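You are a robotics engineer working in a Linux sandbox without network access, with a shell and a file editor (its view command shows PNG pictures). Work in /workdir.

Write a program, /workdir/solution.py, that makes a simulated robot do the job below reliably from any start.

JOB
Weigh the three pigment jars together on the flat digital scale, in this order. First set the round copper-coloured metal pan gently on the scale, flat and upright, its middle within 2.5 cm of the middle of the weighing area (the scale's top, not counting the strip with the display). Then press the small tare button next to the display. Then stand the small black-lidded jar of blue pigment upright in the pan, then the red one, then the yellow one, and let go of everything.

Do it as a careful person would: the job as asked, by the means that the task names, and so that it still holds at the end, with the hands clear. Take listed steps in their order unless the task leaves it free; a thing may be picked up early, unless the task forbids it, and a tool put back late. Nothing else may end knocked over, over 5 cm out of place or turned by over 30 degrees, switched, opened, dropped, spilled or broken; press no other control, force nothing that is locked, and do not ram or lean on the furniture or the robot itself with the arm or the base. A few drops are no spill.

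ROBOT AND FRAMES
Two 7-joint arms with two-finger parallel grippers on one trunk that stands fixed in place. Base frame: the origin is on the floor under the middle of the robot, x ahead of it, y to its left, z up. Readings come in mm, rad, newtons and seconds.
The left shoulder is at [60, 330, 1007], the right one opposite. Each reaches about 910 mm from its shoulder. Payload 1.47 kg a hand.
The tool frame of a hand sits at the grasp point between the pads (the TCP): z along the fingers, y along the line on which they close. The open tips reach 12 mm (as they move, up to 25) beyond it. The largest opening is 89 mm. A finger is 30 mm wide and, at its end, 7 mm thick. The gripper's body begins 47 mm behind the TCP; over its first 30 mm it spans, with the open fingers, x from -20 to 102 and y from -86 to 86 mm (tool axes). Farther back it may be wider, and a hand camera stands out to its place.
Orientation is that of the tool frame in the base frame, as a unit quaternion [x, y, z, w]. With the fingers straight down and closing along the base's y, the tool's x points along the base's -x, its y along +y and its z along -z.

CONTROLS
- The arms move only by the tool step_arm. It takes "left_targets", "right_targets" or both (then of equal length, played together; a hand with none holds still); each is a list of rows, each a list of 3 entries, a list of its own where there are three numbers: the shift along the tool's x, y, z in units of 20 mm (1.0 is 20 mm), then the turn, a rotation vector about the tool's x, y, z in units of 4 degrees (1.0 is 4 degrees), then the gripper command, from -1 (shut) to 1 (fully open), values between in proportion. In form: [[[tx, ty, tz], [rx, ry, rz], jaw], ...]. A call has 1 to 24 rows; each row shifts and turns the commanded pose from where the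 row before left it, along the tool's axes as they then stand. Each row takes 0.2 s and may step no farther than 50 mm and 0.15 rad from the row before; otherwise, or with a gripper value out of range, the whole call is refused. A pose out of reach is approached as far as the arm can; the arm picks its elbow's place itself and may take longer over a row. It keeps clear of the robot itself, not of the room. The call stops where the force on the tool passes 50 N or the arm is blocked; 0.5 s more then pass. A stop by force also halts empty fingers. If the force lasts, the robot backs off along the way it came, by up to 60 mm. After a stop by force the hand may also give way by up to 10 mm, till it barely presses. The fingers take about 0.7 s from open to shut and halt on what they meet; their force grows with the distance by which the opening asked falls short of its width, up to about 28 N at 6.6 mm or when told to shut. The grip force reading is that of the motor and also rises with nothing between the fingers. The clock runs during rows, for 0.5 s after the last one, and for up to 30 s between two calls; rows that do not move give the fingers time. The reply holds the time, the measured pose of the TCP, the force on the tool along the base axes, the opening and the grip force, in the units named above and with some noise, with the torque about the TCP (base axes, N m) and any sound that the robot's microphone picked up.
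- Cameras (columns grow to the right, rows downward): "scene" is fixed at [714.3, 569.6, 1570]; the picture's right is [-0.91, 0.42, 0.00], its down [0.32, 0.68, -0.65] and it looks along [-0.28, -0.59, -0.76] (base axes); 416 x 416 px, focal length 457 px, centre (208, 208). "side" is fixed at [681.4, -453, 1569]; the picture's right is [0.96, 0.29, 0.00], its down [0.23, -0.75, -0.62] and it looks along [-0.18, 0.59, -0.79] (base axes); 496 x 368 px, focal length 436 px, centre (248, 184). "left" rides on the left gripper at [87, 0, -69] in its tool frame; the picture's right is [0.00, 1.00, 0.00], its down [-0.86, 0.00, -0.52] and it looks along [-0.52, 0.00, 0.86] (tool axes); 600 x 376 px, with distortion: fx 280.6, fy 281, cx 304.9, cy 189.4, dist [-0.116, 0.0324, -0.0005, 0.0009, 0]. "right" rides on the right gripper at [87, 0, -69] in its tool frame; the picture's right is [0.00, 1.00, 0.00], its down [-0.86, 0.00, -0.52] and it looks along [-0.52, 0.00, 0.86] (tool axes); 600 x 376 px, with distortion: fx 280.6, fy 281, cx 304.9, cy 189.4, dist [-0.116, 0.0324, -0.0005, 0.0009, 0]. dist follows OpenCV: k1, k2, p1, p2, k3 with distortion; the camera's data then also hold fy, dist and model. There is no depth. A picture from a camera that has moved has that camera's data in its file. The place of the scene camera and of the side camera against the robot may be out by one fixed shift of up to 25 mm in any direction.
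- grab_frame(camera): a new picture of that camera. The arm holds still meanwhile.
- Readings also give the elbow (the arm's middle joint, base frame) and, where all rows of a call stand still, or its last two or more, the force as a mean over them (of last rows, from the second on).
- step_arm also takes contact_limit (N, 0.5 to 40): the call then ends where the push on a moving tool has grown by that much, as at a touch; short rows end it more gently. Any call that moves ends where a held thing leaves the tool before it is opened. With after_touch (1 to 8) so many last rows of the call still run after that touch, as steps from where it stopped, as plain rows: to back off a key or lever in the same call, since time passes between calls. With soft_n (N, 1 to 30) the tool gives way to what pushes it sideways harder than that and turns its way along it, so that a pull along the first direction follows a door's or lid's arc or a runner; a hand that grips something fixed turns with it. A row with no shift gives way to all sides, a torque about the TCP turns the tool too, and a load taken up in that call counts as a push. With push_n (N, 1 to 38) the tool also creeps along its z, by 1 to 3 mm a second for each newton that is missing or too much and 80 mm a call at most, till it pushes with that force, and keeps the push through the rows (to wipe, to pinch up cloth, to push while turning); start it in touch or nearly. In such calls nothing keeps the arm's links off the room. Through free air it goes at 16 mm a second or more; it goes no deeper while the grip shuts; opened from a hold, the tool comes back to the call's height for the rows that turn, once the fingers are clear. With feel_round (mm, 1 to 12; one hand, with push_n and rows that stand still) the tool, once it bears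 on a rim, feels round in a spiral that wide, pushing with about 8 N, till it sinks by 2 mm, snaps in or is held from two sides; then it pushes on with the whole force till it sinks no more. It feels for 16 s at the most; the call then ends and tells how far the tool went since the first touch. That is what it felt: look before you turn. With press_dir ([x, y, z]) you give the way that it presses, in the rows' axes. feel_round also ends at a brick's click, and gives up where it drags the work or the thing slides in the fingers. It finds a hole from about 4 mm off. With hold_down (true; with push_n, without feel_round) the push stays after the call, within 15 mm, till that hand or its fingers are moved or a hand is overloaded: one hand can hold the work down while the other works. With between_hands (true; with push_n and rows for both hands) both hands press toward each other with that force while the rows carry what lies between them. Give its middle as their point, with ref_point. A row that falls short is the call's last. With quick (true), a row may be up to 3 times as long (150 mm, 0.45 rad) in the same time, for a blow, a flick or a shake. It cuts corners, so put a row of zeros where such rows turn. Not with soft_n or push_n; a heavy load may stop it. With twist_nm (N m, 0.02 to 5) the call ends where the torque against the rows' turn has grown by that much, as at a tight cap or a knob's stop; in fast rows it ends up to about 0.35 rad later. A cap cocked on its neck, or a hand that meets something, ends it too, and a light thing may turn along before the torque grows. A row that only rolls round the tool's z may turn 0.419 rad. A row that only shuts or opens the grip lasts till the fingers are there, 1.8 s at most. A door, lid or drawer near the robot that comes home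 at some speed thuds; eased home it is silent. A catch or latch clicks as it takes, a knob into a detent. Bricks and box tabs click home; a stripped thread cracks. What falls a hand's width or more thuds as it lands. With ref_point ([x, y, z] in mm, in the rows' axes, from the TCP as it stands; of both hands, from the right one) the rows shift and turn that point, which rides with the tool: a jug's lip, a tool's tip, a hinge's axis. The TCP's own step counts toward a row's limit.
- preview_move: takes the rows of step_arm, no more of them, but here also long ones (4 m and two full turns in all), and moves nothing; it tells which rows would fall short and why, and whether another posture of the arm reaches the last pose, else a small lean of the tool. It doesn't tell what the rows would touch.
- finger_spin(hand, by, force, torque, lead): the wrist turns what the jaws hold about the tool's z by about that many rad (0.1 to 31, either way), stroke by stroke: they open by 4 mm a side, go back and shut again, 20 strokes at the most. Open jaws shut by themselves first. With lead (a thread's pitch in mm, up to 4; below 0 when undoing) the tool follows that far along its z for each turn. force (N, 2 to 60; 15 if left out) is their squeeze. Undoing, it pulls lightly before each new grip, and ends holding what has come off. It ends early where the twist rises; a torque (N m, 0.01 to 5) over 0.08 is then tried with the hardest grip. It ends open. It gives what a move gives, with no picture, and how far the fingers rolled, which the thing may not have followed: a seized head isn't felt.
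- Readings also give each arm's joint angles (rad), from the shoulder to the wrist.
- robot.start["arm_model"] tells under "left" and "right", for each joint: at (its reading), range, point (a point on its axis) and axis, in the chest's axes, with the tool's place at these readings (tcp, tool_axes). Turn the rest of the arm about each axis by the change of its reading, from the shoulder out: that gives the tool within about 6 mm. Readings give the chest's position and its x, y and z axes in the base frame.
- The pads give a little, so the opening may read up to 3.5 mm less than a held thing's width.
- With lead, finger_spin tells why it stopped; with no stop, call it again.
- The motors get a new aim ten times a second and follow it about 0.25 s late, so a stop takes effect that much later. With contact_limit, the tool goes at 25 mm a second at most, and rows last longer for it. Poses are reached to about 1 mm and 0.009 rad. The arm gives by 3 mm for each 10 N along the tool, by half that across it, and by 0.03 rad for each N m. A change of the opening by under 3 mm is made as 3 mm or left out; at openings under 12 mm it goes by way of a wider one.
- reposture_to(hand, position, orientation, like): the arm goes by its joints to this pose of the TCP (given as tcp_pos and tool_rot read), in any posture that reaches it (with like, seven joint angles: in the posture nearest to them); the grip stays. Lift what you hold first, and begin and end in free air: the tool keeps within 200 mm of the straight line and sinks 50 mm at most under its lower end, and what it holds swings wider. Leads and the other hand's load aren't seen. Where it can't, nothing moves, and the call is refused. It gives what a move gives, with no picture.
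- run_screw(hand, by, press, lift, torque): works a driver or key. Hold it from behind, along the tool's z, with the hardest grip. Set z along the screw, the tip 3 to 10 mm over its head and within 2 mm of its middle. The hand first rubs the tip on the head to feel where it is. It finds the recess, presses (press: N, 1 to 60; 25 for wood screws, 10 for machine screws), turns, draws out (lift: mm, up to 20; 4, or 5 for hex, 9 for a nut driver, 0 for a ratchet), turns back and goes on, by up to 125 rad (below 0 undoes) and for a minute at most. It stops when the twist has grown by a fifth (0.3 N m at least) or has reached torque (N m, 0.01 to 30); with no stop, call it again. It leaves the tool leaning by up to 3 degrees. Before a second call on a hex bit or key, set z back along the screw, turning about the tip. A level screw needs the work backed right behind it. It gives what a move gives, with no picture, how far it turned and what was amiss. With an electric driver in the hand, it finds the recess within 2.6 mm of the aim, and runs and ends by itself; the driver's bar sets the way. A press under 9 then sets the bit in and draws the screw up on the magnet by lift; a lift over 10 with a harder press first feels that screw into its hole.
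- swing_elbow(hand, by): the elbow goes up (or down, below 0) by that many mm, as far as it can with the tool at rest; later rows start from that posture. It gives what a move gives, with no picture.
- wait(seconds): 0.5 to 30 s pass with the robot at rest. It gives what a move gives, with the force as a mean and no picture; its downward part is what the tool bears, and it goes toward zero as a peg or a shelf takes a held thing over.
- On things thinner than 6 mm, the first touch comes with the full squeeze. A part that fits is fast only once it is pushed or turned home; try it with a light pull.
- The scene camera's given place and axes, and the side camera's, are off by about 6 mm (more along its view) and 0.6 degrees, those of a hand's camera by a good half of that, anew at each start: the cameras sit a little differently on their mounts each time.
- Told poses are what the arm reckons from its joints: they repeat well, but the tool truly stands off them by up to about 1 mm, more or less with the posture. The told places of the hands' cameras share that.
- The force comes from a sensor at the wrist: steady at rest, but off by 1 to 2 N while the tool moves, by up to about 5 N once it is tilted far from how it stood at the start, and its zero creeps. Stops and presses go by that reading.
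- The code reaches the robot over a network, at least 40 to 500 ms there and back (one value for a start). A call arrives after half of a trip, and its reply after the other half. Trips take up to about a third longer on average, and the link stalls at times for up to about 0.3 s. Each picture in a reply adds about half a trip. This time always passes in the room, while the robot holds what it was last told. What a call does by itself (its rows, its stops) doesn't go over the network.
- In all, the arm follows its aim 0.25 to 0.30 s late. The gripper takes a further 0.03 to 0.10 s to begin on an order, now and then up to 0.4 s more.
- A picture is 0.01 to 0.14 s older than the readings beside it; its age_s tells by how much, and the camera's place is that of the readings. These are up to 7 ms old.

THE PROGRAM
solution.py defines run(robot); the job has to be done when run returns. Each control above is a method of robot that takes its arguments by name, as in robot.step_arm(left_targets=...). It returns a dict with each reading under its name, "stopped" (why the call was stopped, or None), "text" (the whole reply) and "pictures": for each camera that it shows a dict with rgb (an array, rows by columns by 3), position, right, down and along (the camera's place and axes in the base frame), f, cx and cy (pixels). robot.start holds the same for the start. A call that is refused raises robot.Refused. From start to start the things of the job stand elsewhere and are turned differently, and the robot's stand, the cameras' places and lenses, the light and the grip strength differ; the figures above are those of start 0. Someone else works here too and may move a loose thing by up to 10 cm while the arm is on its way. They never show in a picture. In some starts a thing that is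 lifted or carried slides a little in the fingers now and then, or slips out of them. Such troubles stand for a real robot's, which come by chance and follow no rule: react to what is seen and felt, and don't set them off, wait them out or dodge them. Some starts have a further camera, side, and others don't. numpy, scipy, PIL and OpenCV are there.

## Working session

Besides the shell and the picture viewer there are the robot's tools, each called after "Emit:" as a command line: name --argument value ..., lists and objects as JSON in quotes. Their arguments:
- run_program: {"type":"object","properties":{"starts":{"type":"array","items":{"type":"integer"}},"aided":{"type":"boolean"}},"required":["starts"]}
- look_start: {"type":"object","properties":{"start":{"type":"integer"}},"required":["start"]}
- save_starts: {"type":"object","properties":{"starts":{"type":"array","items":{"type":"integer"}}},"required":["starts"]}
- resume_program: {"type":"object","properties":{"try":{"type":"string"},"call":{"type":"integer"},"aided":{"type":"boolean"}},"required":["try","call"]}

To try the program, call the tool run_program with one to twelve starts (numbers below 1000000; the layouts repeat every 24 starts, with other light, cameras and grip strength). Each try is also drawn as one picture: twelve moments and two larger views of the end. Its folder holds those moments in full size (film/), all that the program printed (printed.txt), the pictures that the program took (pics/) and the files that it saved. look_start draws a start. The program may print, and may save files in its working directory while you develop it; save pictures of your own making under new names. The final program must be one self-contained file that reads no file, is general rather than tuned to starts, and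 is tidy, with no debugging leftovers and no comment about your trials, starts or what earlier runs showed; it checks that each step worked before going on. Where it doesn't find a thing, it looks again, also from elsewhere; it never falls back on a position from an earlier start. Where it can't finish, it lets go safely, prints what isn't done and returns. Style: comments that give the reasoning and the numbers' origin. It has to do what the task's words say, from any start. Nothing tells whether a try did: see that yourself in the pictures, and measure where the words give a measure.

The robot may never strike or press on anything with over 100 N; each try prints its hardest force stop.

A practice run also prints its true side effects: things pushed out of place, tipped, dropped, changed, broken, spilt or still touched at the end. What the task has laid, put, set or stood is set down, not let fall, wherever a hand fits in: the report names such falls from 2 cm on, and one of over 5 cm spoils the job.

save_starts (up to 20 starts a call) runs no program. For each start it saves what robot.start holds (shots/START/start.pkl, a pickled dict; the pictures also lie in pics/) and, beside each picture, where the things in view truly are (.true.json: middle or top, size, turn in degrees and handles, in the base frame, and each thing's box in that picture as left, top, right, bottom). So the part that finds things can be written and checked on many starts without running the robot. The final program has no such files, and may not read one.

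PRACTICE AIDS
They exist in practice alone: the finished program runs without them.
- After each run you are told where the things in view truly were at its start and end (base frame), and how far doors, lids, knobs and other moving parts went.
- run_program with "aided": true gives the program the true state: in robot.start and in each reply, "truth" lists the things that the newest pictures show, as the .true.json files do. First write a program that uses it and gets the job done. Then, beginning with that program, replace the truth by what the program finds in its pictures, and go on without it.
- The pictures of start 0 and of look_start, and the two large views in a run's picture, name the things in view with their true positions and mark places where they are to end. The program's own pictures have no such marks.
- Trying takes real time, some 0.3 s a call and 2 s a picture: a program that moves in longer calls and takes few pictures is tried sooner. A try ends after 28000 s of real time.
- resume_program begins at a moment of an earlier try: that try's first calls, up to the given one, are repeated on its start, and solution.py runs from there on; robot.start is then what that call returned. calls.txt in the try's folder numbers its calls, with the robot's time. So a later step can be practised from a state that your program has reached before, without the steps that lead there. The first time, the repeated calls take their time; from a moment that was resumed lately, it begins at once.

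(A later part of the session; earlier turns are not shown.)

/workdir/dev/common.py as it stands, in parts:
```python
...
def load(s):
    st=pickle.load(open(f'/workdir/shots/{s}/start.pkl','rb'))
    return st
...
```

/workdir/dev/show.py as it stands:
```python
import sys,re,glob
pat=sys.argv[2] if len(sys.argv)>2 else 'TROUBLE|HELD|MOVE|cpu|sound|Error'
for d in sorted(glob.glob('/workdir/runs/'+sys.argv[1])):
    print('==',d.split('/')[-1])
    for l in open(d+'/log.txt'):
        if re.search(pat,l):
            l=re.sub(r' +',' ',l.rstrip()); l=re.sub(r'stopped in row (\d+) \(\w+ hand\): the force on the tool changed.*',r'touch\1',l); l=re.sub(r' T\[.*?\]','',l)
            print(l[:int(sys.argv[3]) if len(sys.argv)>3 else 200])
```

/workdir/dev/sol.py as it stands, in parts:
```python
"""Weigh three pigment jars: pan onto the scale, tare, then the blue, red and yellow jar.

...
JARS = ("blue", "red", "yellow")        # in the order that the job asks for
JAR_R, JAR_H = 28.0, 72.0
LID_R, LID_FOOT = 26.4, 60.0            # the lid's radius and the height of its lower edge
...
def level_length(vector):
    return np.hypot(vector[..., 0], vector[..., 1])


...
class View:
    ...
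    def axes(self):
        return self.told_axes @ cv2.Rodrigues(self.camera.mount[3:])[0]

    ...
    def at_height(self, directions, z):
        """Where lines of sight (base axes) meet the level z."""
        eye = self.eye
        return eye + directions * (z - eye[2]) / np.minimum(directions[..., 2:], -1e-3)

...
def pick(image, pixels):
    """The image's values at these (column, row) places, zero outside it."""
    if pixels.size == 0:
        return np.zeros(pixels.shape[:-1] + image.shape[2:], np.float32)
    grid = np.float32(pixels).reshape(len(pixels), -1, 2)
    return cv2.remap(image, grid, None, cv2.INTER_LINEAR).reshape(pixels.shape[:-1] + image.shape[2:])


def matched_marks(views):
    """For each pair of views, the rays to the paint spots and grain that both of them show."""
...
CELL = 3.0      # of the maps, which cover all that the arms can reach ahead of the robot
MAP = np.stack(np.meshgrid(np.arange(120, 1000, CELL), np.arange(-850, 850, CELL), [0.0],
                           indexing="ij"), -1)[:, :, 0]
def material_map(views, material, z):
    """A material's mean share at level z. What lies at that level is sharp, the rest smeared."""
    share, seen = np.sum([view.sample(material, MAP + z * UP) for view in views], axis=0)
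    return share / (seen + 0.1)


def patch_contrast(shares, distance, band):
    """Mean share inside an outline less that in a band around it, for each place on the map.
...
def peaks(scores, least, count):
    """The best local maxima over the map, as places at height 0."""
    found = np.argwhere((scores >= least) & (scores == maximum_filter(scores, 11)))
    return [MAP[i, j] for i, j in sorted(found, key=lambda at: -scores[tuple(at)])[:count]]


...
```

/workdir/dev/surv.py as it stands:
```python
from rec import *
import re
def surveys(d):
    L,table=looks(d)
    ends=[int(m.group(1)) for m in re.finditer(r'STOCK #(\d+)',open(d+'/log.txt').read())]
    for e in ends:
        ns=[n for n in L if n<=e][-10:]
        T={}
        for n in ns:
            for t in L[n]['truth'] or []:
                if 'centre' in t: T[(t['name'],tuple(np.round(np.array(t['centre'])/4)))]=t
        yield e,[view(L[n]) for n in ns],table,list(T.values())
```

View /workdir/dev/a.png

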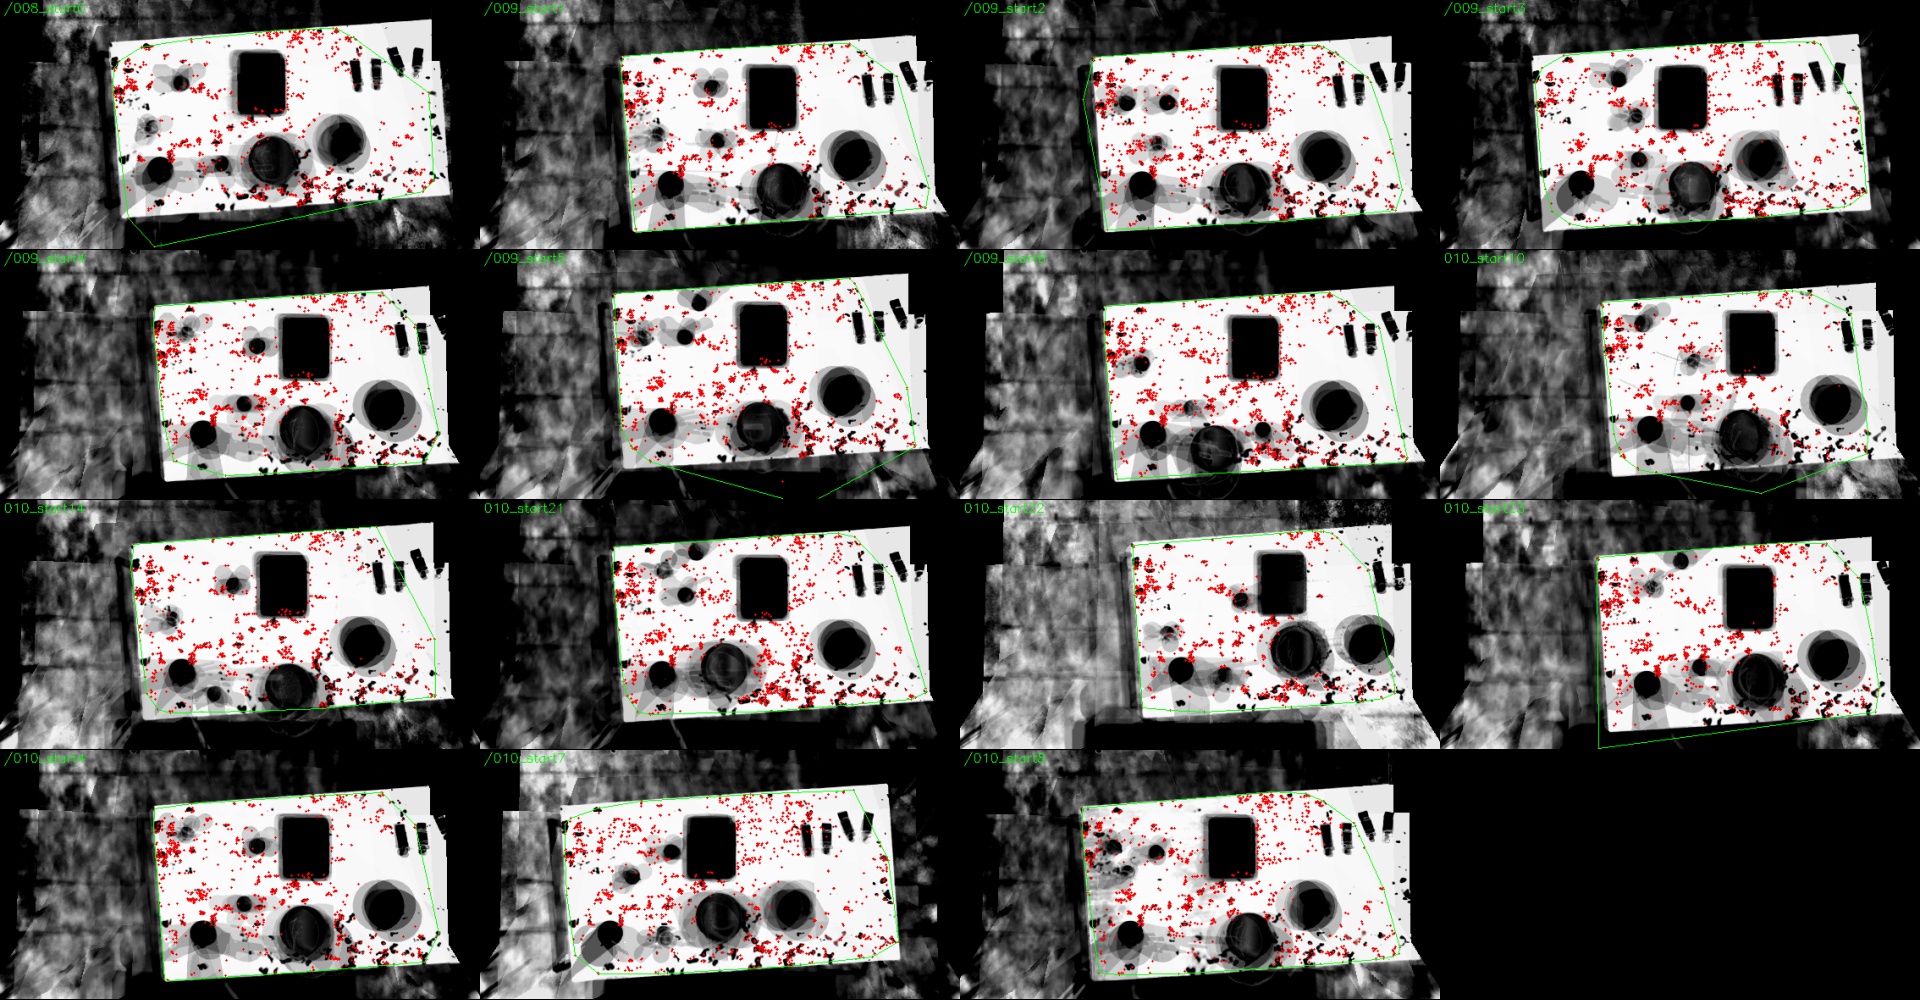

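```bash
cd /workdir/dev; cat > t8.py <<'E'
from surv import *
import sol
from multiprocessing import Pool
def one(d):
  out=[]
  try: S=list(surveys(d))
  except Exception as e: return [str(e)]
  top=None
  for e,V,table,T in S[:3]:
    if top is None:
      pairs=matched_marks(V)
      a,b=np.hstack([[one.at_height(r@one.axes.T,table),o.at_height(r2@o.axes.T,table)] for one,r,o,r2 in pairs])
      marks=a[level_length(a-b)<2.5]
      px=(marks-MAP[0,0])[:,1::-1]/CELL
      px=px[pick(material_map(V,'wood',table),px)>.6]
      top=cv2.fillConvexPoly(np.zeros(MAP.shape[:2],np.float32),cv2.convexHull(np.int32(px)),1)
      near=cv2.dilate(top,np.ones((21,21)))
    J=[np.array(t['centre']) for t in T if t['name']=='pigment jar']
    s=f'{d[-11:]} #{e}: '
    for j in J:
      z=table+(24 if j[2]>830 else 0)
      g=material_map(V,'grey',z+JAR_H); r=[]
      p=np.max([material_map(V,c,z+14) for c in JARS],axis=0)
      for m,rad in ((g,LID_R),(g**3,LID_R),(p,JAR_R)):
        sc=patch_contrast(m,lambda p: level_length(p)-rad,12)*near
        P=peaks(sc,.05,60); dd=[level_length(p-j) for p in P]; k=int(np.argmin(dd))
        v=pick(sc,((P[k]-MAP[0,0])[1::-1]/CELL)[None])[0]
        r.append(f'{v:.2f}/{k}/{dd[k]:.0f}')
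      s+=' '.join(r)+' | '
    out.append(s)
  return out
with Pool(4) as P:
  for o in P.map(one,sorted(glob.glob('/workdir/runs/0[01][890]_*'))): print('\n'.join(o))
E
nproc; OMP_NUM_THREADS=1 python3 t8.py
```

```text
2
/008_start0 #24: 0.76/2/2 0.84/1/2 0.30/3/5 | 0.76/1/2 0.82/2/2 0.44/0/4 | 0.86/0/2 0.87/0/2 0.33/2/5 | 
/009_start1 #24: 0.72/2/4 0.82/2/1 0.36/2/5 | 0.89/0/1 0.89/0/1 0.26/3/4 | 0.81/1/0 0.88/1/0 0.43/0/3 | 
/009_start2 #24: 0.76/2/2 0.88/1/2 0.29/3/4 | 0.78/1/1 0.88/0/1 0.41/1/5 | 0.84/0/1 0.88/2/1 0.47/0/3 | 
/009_start3 #24: 0.75/2/4 0.83/2/2 0.42/3/6 | 0.83/1/2 0.87/1/2 0.48/1/5 | 0.87/0/1 0.89/0/1 0.42/2/6 | 
/009_start3 #78: 0.69/2/2 0.83/2/2 0.45/1/7 | 0.84/1/2 0.87/1/2 0.47/0/5 | 0.87/0/1 0.89/0/1 0.29/3/3 | 
/009_start4 #23: 0.67/2/0 0.79/2/0 0.38/1/3 | 0.88/0/0 0.90/0/0 0.30/3/4 | 0.79/1/2 0.86/1/1 0.33/2/5 | 
/009_start5 #24: 0.76/1/0 0.87/1/0 0.31/3/3 | 0.51/3/1 0.73/2/1 0.51/0/4 | 0.80/0/1 0.88/0/1 0.42/1/5 | 
/009_start6 #24: 0.66/2/4 0.83/2/1 0.42/1/8 | 0.84/0/2 0.88/0/1 0.42/2/5 | 0.80/1/0 0.83/1/0 0.49/0/9 | 
010_start10 #24: 0.65/2/0 0.80/2/0 0.38/1/4 | 0.78/1/3 0.81/1/3 0.45/0/7 | 0.89/0/2 0.86/0/2 0.34/3/6 | 
010_start10 #81: 0.63/2/2 0.80/2/2 0.38/2/4 | 0.76/1/3 0.81/1/3 0.48/0/7 | 0.87/0/2 0.85/0/2 0.32/3/6 | 
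010_start14 #24: 0.55/2/4 0.77/2/4 0.33/2/4 | 0.88/0/1 0.88/0/1 0.29/3/4 | 0.86/1/1 0.87/1/1 0.43/0/1 | 
010_start14 #81: 0.33/7/9 0.54/2/3 0.42/0/8 | 0.79/1/1 0.83/1/1 0.38/1/7 | 0.87/0/1 0.88/0/1 0.36/2/1 | 
010_start14 #101: 0.26/10/11 0.43/2/2 0.43/1/7 | 0.90/0/2 0.89/0/2 0.14/19/7 | 0.88/1/1 0.88/1/1 0.47/0/3 | 
010_start21 #24: 0.77/1/1 0.88/0/1 0.23/3/5 | 0.43/3/5 0.58/2/2 0.50/0/6 | 0.81/0/2 0.83/1/2 0.35/2/7 | 
010_start21 #92: 0.49/0/3 0.73/0/3 0.26/3/6 | 0.39/4/5 0.58/2/2 0.57/0/9 | 0.83/0/2 0.84/0/2 0.39/1/11 | 
010_start21 #112: 0.52/0/3 0.79/0/3 0.26/2/10 | 0.43/1/5 0.58/2/2 0.47/0/9 | 0.84/0/2 0.86/0/2 0.37/2/9 | 
010_start22 #23: 0.67/2/1 0.72/2/1 0.25/4/6 | 0.74/1/1 0.85/0/1 0.34/2/4 | 0.88/0/1 0.83/1/1 0.37/0/4 | 
010_start22 #125: 0.57/1/3 0.76/1/3 0.26/2/14 | 0.73/0/5 0.85/0/5 0.24/4/9 | 0.86/0/1 0.82/0/1 0.40/0/2 | 
010_start23 #24: 0.68/1/1 0.82/1/1 0.52/0/6 | 0.49/3/3 0.68/2/2 0.41/1/7 | 0.86/0/1 0.89/0/1 0.30/3/4 | 
010_start23 #49: 0.68/1/1 0.84/1/1 0.50/0/6 | 0.44/2/5 0.64/2/2 0.49/1/7 | 0.85/0/4 0.84/0/2 0.34/3/4 | 
/010_start4 #23: 0.66/2/0 0.79/2/0 0.38/1/3 | 0.88/0/0 0.90/0/0 0.30/3/3 | 0.80/1/1 0.87/1/1 0.33/2/5 | 
/010_start7 #24: 0.74/2/1 0.87/0/1 0.22/3/8 | 0.85/0/2 0.85/1/2 0.40/2/4 | 0.77/1/5 0.76/2/4 0.48/1/10 | 
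/010_start8 #24: 0.76/0/2 0.87/2/2 0.30/3/4 | 0.73/2/0 0.87/1/3 0.38/2/6 | 0.74/1/1 0.89/0/1 0.39/1/7 | 
/010_start8 #49: 0.80/0/1 0.85/2/1 0.28/3/4 | 0.78/2/3 0.89/1/3 0.31/2/6 | 0.79/1/1 0.90/0/1 0.32/1/5 | 
```

```bash
cd /workdir/dev; python3 show.py '010_start21' 'TROUBLE|TRUTH|STOCK|^   [rby]|MOVE' 160 | head -60; python3 show.py '010_start22' 'TROUBLE|TRUTH|STOCK|MOVE|WAY' 160 | head -60
```

```text
== 010_start21
 STOCK #24 table 779.7 brushes 3
 bowl [ 483. -418. 779.7] lean 0 err [-2. 2. -0.8] tilt 0
 blue [662.2 121.6 779.7] lean 0 err [-0.8 0.6 -0.3] tilt 0
 yellow [745.3 196.8 779.7] lean 0 err [-0.7 0.8 -0.3] tilt 0
 MOVE pan cost 0.41 right grasp [ 408.4 -102. 821.7 -0. 0. 8. ] spot [ 702.3 -149.4 797.7]
 TRUTH warmer pan [704.0, -150.0, 828.0] 0
 MOVE blue cost 1.45 right grasp [662.2 121.6 829.7 50. 20. 0. ] spot [ 743.4 -140.1 803.7]
 TRUTH pigment jar [742.0, -139.0, 840.0] 0
 TROUBLE the red jar is not to be seen
 STOCK #92 table 779.7 brushes 5
 bowl [ 486. -418. 779.7] lean 0 err [ 1. 2. -0.8] tilt 0
 blue [ 741.2 -137.4 803.7] lean 0 err [-0.8 1.6 -0.3] tilt 0
 yellow [745.3 196.5 779.7] lean 0 err [-0.7 0.5 -0.3] tilt 0
 red [814. 83.3 779.7] lean 0 err [-1. 1.3 -0.3] tilt 0
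 MOVE red cost 1000.00 None grasp None spot None
 TROUBLE no hand can take the red jar where it has to go
 STOCK #112 table 779.7 brushes 7
 bowl [ 486. -418. 779.7] lean 0 err [ 1. 2. -0.8] tilt 0
 blue [ 741.3 -137.3 803.7] lean 0 err [-0.7 1.7 -0.3] tilt 0
 red [814.1 83. 779.7] lean 0 err [-0.9 1. -0.3] tilt 0
 yellow [745.3 196.9 779.7] lean 0 err [-0.7 0.9 -0.3] tilt 0
 MOVE red cost 1000.00 None grasp None spot None
 TROUBLE no hand can take the red jar where it has to go
 STOCK #132 table 779.7 brushes 6
 bowl [ 486. -418. 779.7] lean 0 err [ 1. 2. -0.8] tilt 0
 blue [ 741.3 -137.5 803.7] lean 0 err [-0.7 1.5 -0.3] tilt 0
 red [814.5 83.1 779.7] lean 0 err [-0.5 1.1 -0.3] tilt 0
 yellow [745.2 196.5 779.7] lean 0 err [-0.8 0.5 -0.3] tilt 0
 MOVE red cost 1000.00 None grasp None spot None
 TROUBLE no hand can take the red jar where it has to go
 STOCK #152 table 779.7 brushes 6
 bowl [ 483. -418. 779.7] lean 0 err [-2. 2. -0.8] tilt 0
 blue [ 741.1 -137.7 803.7] lean 0 err [-0.9 1.3 -0.3] tilt 0
 red [813.8 82.7 779.7] lean 0 err [-1.2 0.7 -0.3] tilt 0
 yellow [745.4 196.6 779.7] lean 0 err [-0.6 0.6 -0.3] tilt 0
 MOVE red cost 3.46 left grasp [813.8 82.7 829.7 -30. 30. 0. ] spot [468. -19. 779.7]
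 TRUTH pigment jar [470.0, -19.0, 816.0] 0
 MOVE red cost 0.65 right grasp [468.8 -19.9 829.7 80. 0. 0. ] spot [ 692.3 -189.3 803.7]
 TRUTH pigment jar [696.0, -187.0, 840.0] 0
 MOVE yellow cost 1.71 left grasp [745.4 196.6 829.7 -50. 20. 0. ] spot [ 674.7 -120.3 803.7]
 TRUTH pigment jar [673.0, -121.0, 840.0] 0
== 010_start22
 STOCK #23 table 780.3 brushes 10
 MOVE pan cost 0.39 right grasp [ 455.2 -418.6 822.3 -10. 0. 8. ] spot [ 716.4 -289.4 798.3]
 WAY n11 strain 0.00 armroom 241 zmax 1151
 WAY n14 strain 0.00 armroom 248 zmax 898
 TRUTH warmer pan [718.0, -292.0, 828.0] 0
 WAY n17 strain 0.00 armroom 247 zmax 1012
 WAY n13 strain 0.00 armroom 243 zmax 1004
 WAY n13 strain 0.00 armroom 248 zmax 1007
 MOVE blue cost 1.79 right grasp [381.9 -91.5 830.3 20. 20. 0. ] spot [ 759.1 -290.5 804.3]
 WAY n12 strain 0.00 armroom 165 zmax 1038
 WAY n22 strain 0.00 armroom 176 zmax 1043
 TRUTH pigment jar [759.0, -291.0, 840.0] 0
 MOVE red cost 0.65 right grasp [ 641.6 -144.5 830.3 80. 0. 0. ] spot [ 698.2 -327.9 804.3]
 WAY n14 strain 0.00 armroom 112 zmax 977
 WAY n11 strain 0.02 armroom 115 zmax 967
 TRUTH pigment jar [701.0, -328.0, 840.0] 0
 MOVE yellow cost 3.21 right grasp [526.2 114.3 830.3 120. 10. 0. ] spot [ 695.6 -255.6 804.3]
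 WAY n16 strain 0.41 armroom 138 zmax 1067
 TROUBLE the right arm has no free way
 TROUBLE the yellow jar cannot be set down as it is held
 STOCK #125 table 780.3 brushes 12
 MOVE yellow cost 2.58 right grasp [524.6 113.8 830.3 120. 10. 0. ] spot [ 694.8 -257.6 804.3]
 WAY n30 strain 0.00 armroom 111 zmax 1149
 WAY n21 strain 0.27 armroom 116 zmax 965
 TRUTH pigment jar [696.0, -259.0, 840.0] 0
 WAY n33 strain 0.04 armroom 225 zmax 1053
 WAY n11 strain 0.04 armroom 263 zmax 1150
```

```bash
cd /workdir/dev; python3 show.py '010_start22' '.' 210 | awk '/MOVE yellow/{c++} c==1' | head -24; grep -E '#(7[0-9]|8[0-9]|9[0-9]) ' ../runs/010_start22/log.txt | sed 's/ \+/ /g; s/F\[.*gap//' | cut -c1-130 | head -24
```

```text
 MOVE yellow cost 3.21 right grasp [526.2 114.3 830.3 120. 10. 0. ] spot [ 695.6 -255.6 804.3]
 #90 t192 step r n2 [ 698.7 -327. 918.8 60. -0.2 -0.3] F[-0.7 0. 0.2] gap 88.3 q[-2.5 -0.9 2.1 1.3 0.7 1.4 -1.4]
 WAY n16 strain 0.41 armroom 138 zmax 1067
 #91 t198 step r n24 [ 542. 76. 1016.1 114.5 9.1 -0.2] F[-0.7 -0.3 0.1] gap 88.3 q[-2. -0.7 2.3 1.2 0.7 1.5 -1.6]
 #92 t199 step r n3 [ 526.2 114. 1038.9 120.3 10.1 -0. ] F[-0.8 -0.1 0.3] gap 88.3 q[-2. -0.8 2.3 0.9 0.7 1.6 -1.6]
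 ELBOW err 2 z 1197 dz -1
 FIT yellow n2 #93 sup 0.93 at [524.7 114.2 780.3] shift [-1.5 -0.1 0. ] lean 0.0 err [-2.3 1.2 0.3] tilt 0
 #94 t205 step r n24 8 [526.1 113.4 929.8 119.7 10.2 -0. ] F[-0.7 0. 0.2] gap 88.3 q[-1.9 -0.8 2.3 1.3 0.7 1.3 -1.7]
 #95 t210 step r n21 8 [524.2 113.6 830.1 120.2 9.7 -0. ] F[-0.6 -0.1 0.6] gap 88.3 q[-1.9 -0.9 2.4 1.4 0.8 1.1 -1.8]
 FIT yellow n2 #96 sup 0.73 at [525.7 114. 780.3] shift [ 0.9 -0.2 0. ] lean 0.0 err [-1.3 1. 0.3] tilt 0
 #97 t211 wait r n0 [524.2 113.6 830.3 120.2 9.7 -0. ] F[-0.7 -0.1 0.5] gap 88.3 q[-1.9 -0.9 2.4 1.4 0.8 1.1 -1.8]
 #98 t213 step r n2 [524.4 113.5 830.6 120.1 9.8 0.3] F[-1.1 -0.1 0.8] gap 55.7 q[-1.9 -0.9 2.4 1.4 0.8 1.2 -1.8]
 #99 t215 step r n6 [524.2 113. 852.2 120.1 9.7 0.4] F[-0.6 0. -1.4] gap 55.7 q[-1.9 -0.8 2.4 1.4 0.8 1.2 -1.8]
 #100 t216 wait r n0 [524.2 113. 851.9 120.1 9.7 0.4] F[-0.6 0.1 -1.5] gap 55.7 q[-1.9 -0.8 2.4 1.4 0.8 1.2 -1.8]
 TROUBLE the right arm has no free way
 TROUBLE the yellow jar cannot be set down as it is held
 #101 t219 step r n10 8 [524.5 113.6 830.4 120.1 9.7 0.2] F[-0.7 -0.4 0.7] gap 55.7 q[-1.9 -0.9 2.4 1.4 0.8 1.2 -1.8] touch7
 #102 t220 step r n2 [524.5 113.6 830.4 120.1 9.7 0.2] F[-0.6 -0.3 0.4] gap 70.1 q[-1.9 -0.9 2.4 1.4 0.8 1.2 -1.8]
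 #103 t226 step r n24 [ 469.4 -205.2 1122.1 18.1 9.7 0.4] F[-0.6 -0.1 0.4] gap 70.1 q[-1.8 0.5 2.3 1.9 -0.4 1.4 0.3]
 #104 t229 step r n14 [ 430. -469.3 1150.6 -70.2 10.1 0.1] F[-0.7 0.1 0.5] gap 70.1 q[-2.3 0.5 2.4 1.9 -0.5 1.6 1.3]
 #105 t232 step l n14 [ 573.9 190.1 1090.1 -14.9 -0. 0. ] F[-0.1 0. 0.3] gap 89.0 q[-0.1 0.2 0.4 1.4 -0.1 1.5 0.1]
 #107 t235 step l n6 [ 654.1 211.7 1120.5 -14.7 30. 0.1] F[-0.4 -0.7 -1.1] gap 89.0 q[-0.2 0. 0.4 1.8 0. 0.8 -0.1]
 #109 t238 step l n9 [ 373.7 239.9 1149.7 -14.6 30.1 -0.3] F[-0.6 -0.9 -0.6] gap 89.0 q[-0.1 -0.9 0.2 2.4 0.3 1.1 -0.2]
 #111 t241 step l n13 [ 455. 271. 1139.9 65.1 19.9 -0. ] F[-0.6 0.2 1. ] gap 89.0 q[-0.9 -0.6 0.9 1.9 0.1 1.5 1.1]
 #70 t153 step r n2 [ 757.6 -288.4 854.1 0.2 19.8 0.2]  69.4 q[-2.4 -1. 2.1 1.5 1.1 0.9 -0.5] 
 #71 t155 step r n8 [ 756.6 -288.9 918.6 -0.3 20.1 -0.2]  69.4 q[-2.3 -0.9 2. 1.4 1. 1. -0.4] 
 FIT blue n2 #72 sup 0.80 at [ 758.6 -289.8 804.3] shift [ 1.1 -0.9 0. ] lean 0.0 err [-0.4 1.2 0.3] tilt 0
 #73 t157 step r n2 [ 756.6 -288.9 918.4 -0.3 20.1 -0.2]  89.0 q[-2.3 -0.9 2. 1.4 1. 1. -0.4] 
 #74 t161 step r n14 [ 642.1 -143.9 895.2 80.2 0.3 -0.1]  89.0 q[-2.1 -0.8 2.2 1.5 0.7 1.2 -1.5] 
 FIT red n2 #75 sup 0.87 at [ 642.3 -144.6 780.3] shift [ 0.7 -0.1 0. ] lean 0.0 err [-0.7 1.4 0.3] tilt 0
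 #76 t165 step r n15 8 [ 642.3 -145.4 829.8 80.1 -0.5 -0. ]  89.0 q[-2.2 -0.9 2.2 1.5 0.7 1.1 -1.5] 
 FIT red n2 #77 sup 0.71 at [ 642.3 -145.1 780.3] shift [-0.1 -0.5 0. ] lean 0.0 err [-0.7 0.9 0.3] tilt 0
 #78 t166 wait r n0 [ 642.3 -145.3 830.2 80.1 -0.4 0. ]  89.0 q[-2.2 -0.9 2.2 1.5 0.7 1.1 -1.5] 
 #79 t168 step r n2 [ 642.4 -145.4 830.2 80.1 -0.4 0. ]  54.4 q[-2.2 -0.9 2.2 1.5 0.7 1.1 -1.5] 
 #80 t170 step r n6 [ 642.4 -145.5 852.2 80.1 -0.4 0. ]  54.1 q[-2.1 -0.8 2.2 1.5 0.7 1.2 -1.5] 
 #81 t171 wait r n0 [ 642.4 -145.5 852.1 80.1 -0.4 0. ]  54.1 q[-2.1 -0.8 2.2 1.5 0.7 1.2 -1.5] 
 #82 t176 step r n21 [ 697. -328.7 967. 60. -0.1 -0.1]  54.1 q[-2.5 -0.8 2.1 1.2 0.7 1.5 -1.4] 
 FIT pan n2 #83 sup 0.95 at [ 718.2 -289.7 798.3] shift [1.6 1.5 0. ] lean 0.0 err [0.2 2.3 0.3] tilt 0
 #84 t178 step r n2 [ 699.8 -326.2 967.1 60. -0.5 0.3]  54.1 q[-2.6 -0.9 2.1 1.1 0.7 1.5 -1.4] 
 #85 t183 step r n22 4.0 [ 699.6 -327.3 863.9 59.9 -0.8 -0.1]  54.1 q[-2.5 -0.9 2.2 1.3 0.8 1.3 -1.4] 
 #86 t185 step r n23 4.0 [ 699.8 -327.4 858.1 60. -0.7 -0. ]  54.1 q[-2.5 -0.9 2.2 1.3 0.8 1.3 -1.4] stopped in row 8 (right hand)
 #87 t186 step r n2 [ 699.9 -327.5 858.2 60. -0.7 -0. ]  69.4 q[-2.5 -0.9 2.2 1.3 0.8 1.3 -1.4] 
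 #88 t189 step r n8 [ 698.7 -327.2 919. 60. -0.1 -0.4]  69.4 q[-2.5 -0.9 2.1 1.3 0.7 1.4 -1.4] 
 FIT red n2 #89 sup 0.86 at [ 700.2 -327.2 804.3] shift [ 0.4 -0.8 0. ] lean 0.0 err [-0.8 0.8 0.3] tilt 0
 #90 t192 step r n2 [ 698.7 -327. 918.8 60. -0.2 -0.3]  88.3 q[-2.5 -0.9 2.1 1.3 0.7 1.4 -1.4] 
 #91 t198 step r n24 [ 542. 76. 1016.1 114.5 9.1 -0.2]  88.3 q[-2. -0.7 2.3 1.2 0.7 1.5 -1.6] 
 #92 t199 step r n3 [ 526.2 114. 1038.9 120.3 10.1 -0. ]  88.3 q[-2. -0.8 2.3 0.9 0.7 1.6 -1.6] 
 FIT yellow n2 #93 sup 0.93 at [524.7 114.2 780.3] shift [-1.5 -0.1 0. ] lean 0.0 err [-2.3 1.2 0.3] tilt 0
```

```bash
cd /workdir/dev; python3 - <<'E'
from common import *
import re
np.set_printoptions(suppress=True,precision=2,linewidth=200)
s=load(0); print(np.array(s['arm_model']['left']['range']).T); print(np.array(s['arm_model']['left']['axis']).T); print(np.array(s['arm_model']['left']['point']).T)
for d in sorted(glob.glob('/workdir/runs/010*')):
    Q={'l':[],'r':[]}
    for l in open(d+'/log.txt'):
        m=re.match(r'  #\d+ t\d+ \w+ (\w).* q\[(.*?)\]',l)
        if m: Q[m.group(1)].append(list(map(float,m.group(2).split())))
    for k in Q: print(d[-7:],k,np.min(Q[k],0),np.max(Q[k],0))
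E
cat ../runs/010_start*/log.txt | grep cpu
```

```text
[[-3.05 -2.02 -3.05 -0.05 -3.05 -1.66 -3.05]
 [ 3.05  2.06  3.05  3.16  3.05  3.11  3.05]]
[[ 0.    0.99  0.06  0.59 -0.72  0.69 -0.  ]
 [ 0.    0.1  -0.57  0.68  0.69  0.72 -0.  ]
 [-1.    0.   -0.82 -0.44  0.12  0.    1.  ]]
[[ 60.   60.   42.7  85.2 360.1 360.1 414.9]
 [330.  330.  497.7 473.9 257.3 257.3 204.7]
 [  0.    0.  239.7 259.4 288.6 288.6 191.6]]
start10 l [-2.4 -1.   0.1  1.1 -0.8  0.8 -1.4] [0.  1.  2.4 2.4 0.4 1.6 1.7]
start10 r [-1.1 -1.  -0.5  1.2 -0.5  0.6 -1.6] [0.5 1.  0.9 2.6 0.4 1.6 1.9]
start14 l [-2.3 -1.1 -0.2  0.9 -0.6  0.8 -0.5] [0.2 0.6 2.  2.4 0.7 1.9 1.8]
start14 r [-2.  -1.  -0.7  0.9 -0.9  0.5 -1.5] [0.9 0.8 2.  2.6 0.6 1.8 2. ]
start21 l [-2.5 -1.1 -0.2  0.9 -0.8  0.6 -0.7] [0.3 1.1 2.8 2.4 0.9 1.7 1.7]
start21 r [-1.2 -1.  -0.3  1.  -0.7  0.5 -1.4] [0.5 0.9 1.1 2.5 0.5 1.7 2. ]
start22 l [-1.  -0.9  0.   1.2 -0.3  0.8 -0.4] [0.2 0.4 0.9 2.4 0.3 1.6 1.7]
start22 r [-2.6 -1.1  0.3  0.9 -0.8  0.7 -1.8] [0.  1.1 2.8 2.6 1.4 1.7 1.9]
start23 l [-1.3 -1.   0.1  1.2 -0.3  0.8 -0.5] [-0.   0.4  1.1  2.4  0.5  1.6  1.7]
start23 r [-2.7 -1.1 -0.5  1.  -0.4  0.6 -2.5] [0.5 0.7 2.5 2.6 1.1 1.7 1.8]
_start4 l [-0.4 -0.8 -0.1  1.2 -0.3  0.9 -0.3] [ 0.3  0.8  0.6  2.3 -0.   1.6  1.8]
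_start4 r [-2.4 -0.9  0.4  1.  -0.7  0.7 -1.6] [0.1 0.9 2.4 2.6 0.3 1.6 1.8]
_start7 l [-0.7 -0.8 -0.3  0.8 -0.3  0.7 -1.1] [ 0.5  0.9  0.7  2.6 -0.   1.6  2.5]
_start7 r [-0.9 -0.8 -0.1  1.2 -0.3  0.6 -0.9] [0.2 0.8 0.7 2.5 0.2 1.6 1.7]
_start8 l [-0.5 -0.9 -0.4  1.  -0.3  0.8 -1.8] [0.6 0.8 0.6 2.4 0.1 1.6 1.8]
_start8 r [-0.3 -0.9 -0.8  1.1 -0.7  0.6 -1.4] [1.  0.9 0.4 2.5 0.3 1.7 1.8]
cpu 16
cpu 31
cpu 29
cpu 17
cpu 14
cpu 12
cpu 9
cpu 16
```

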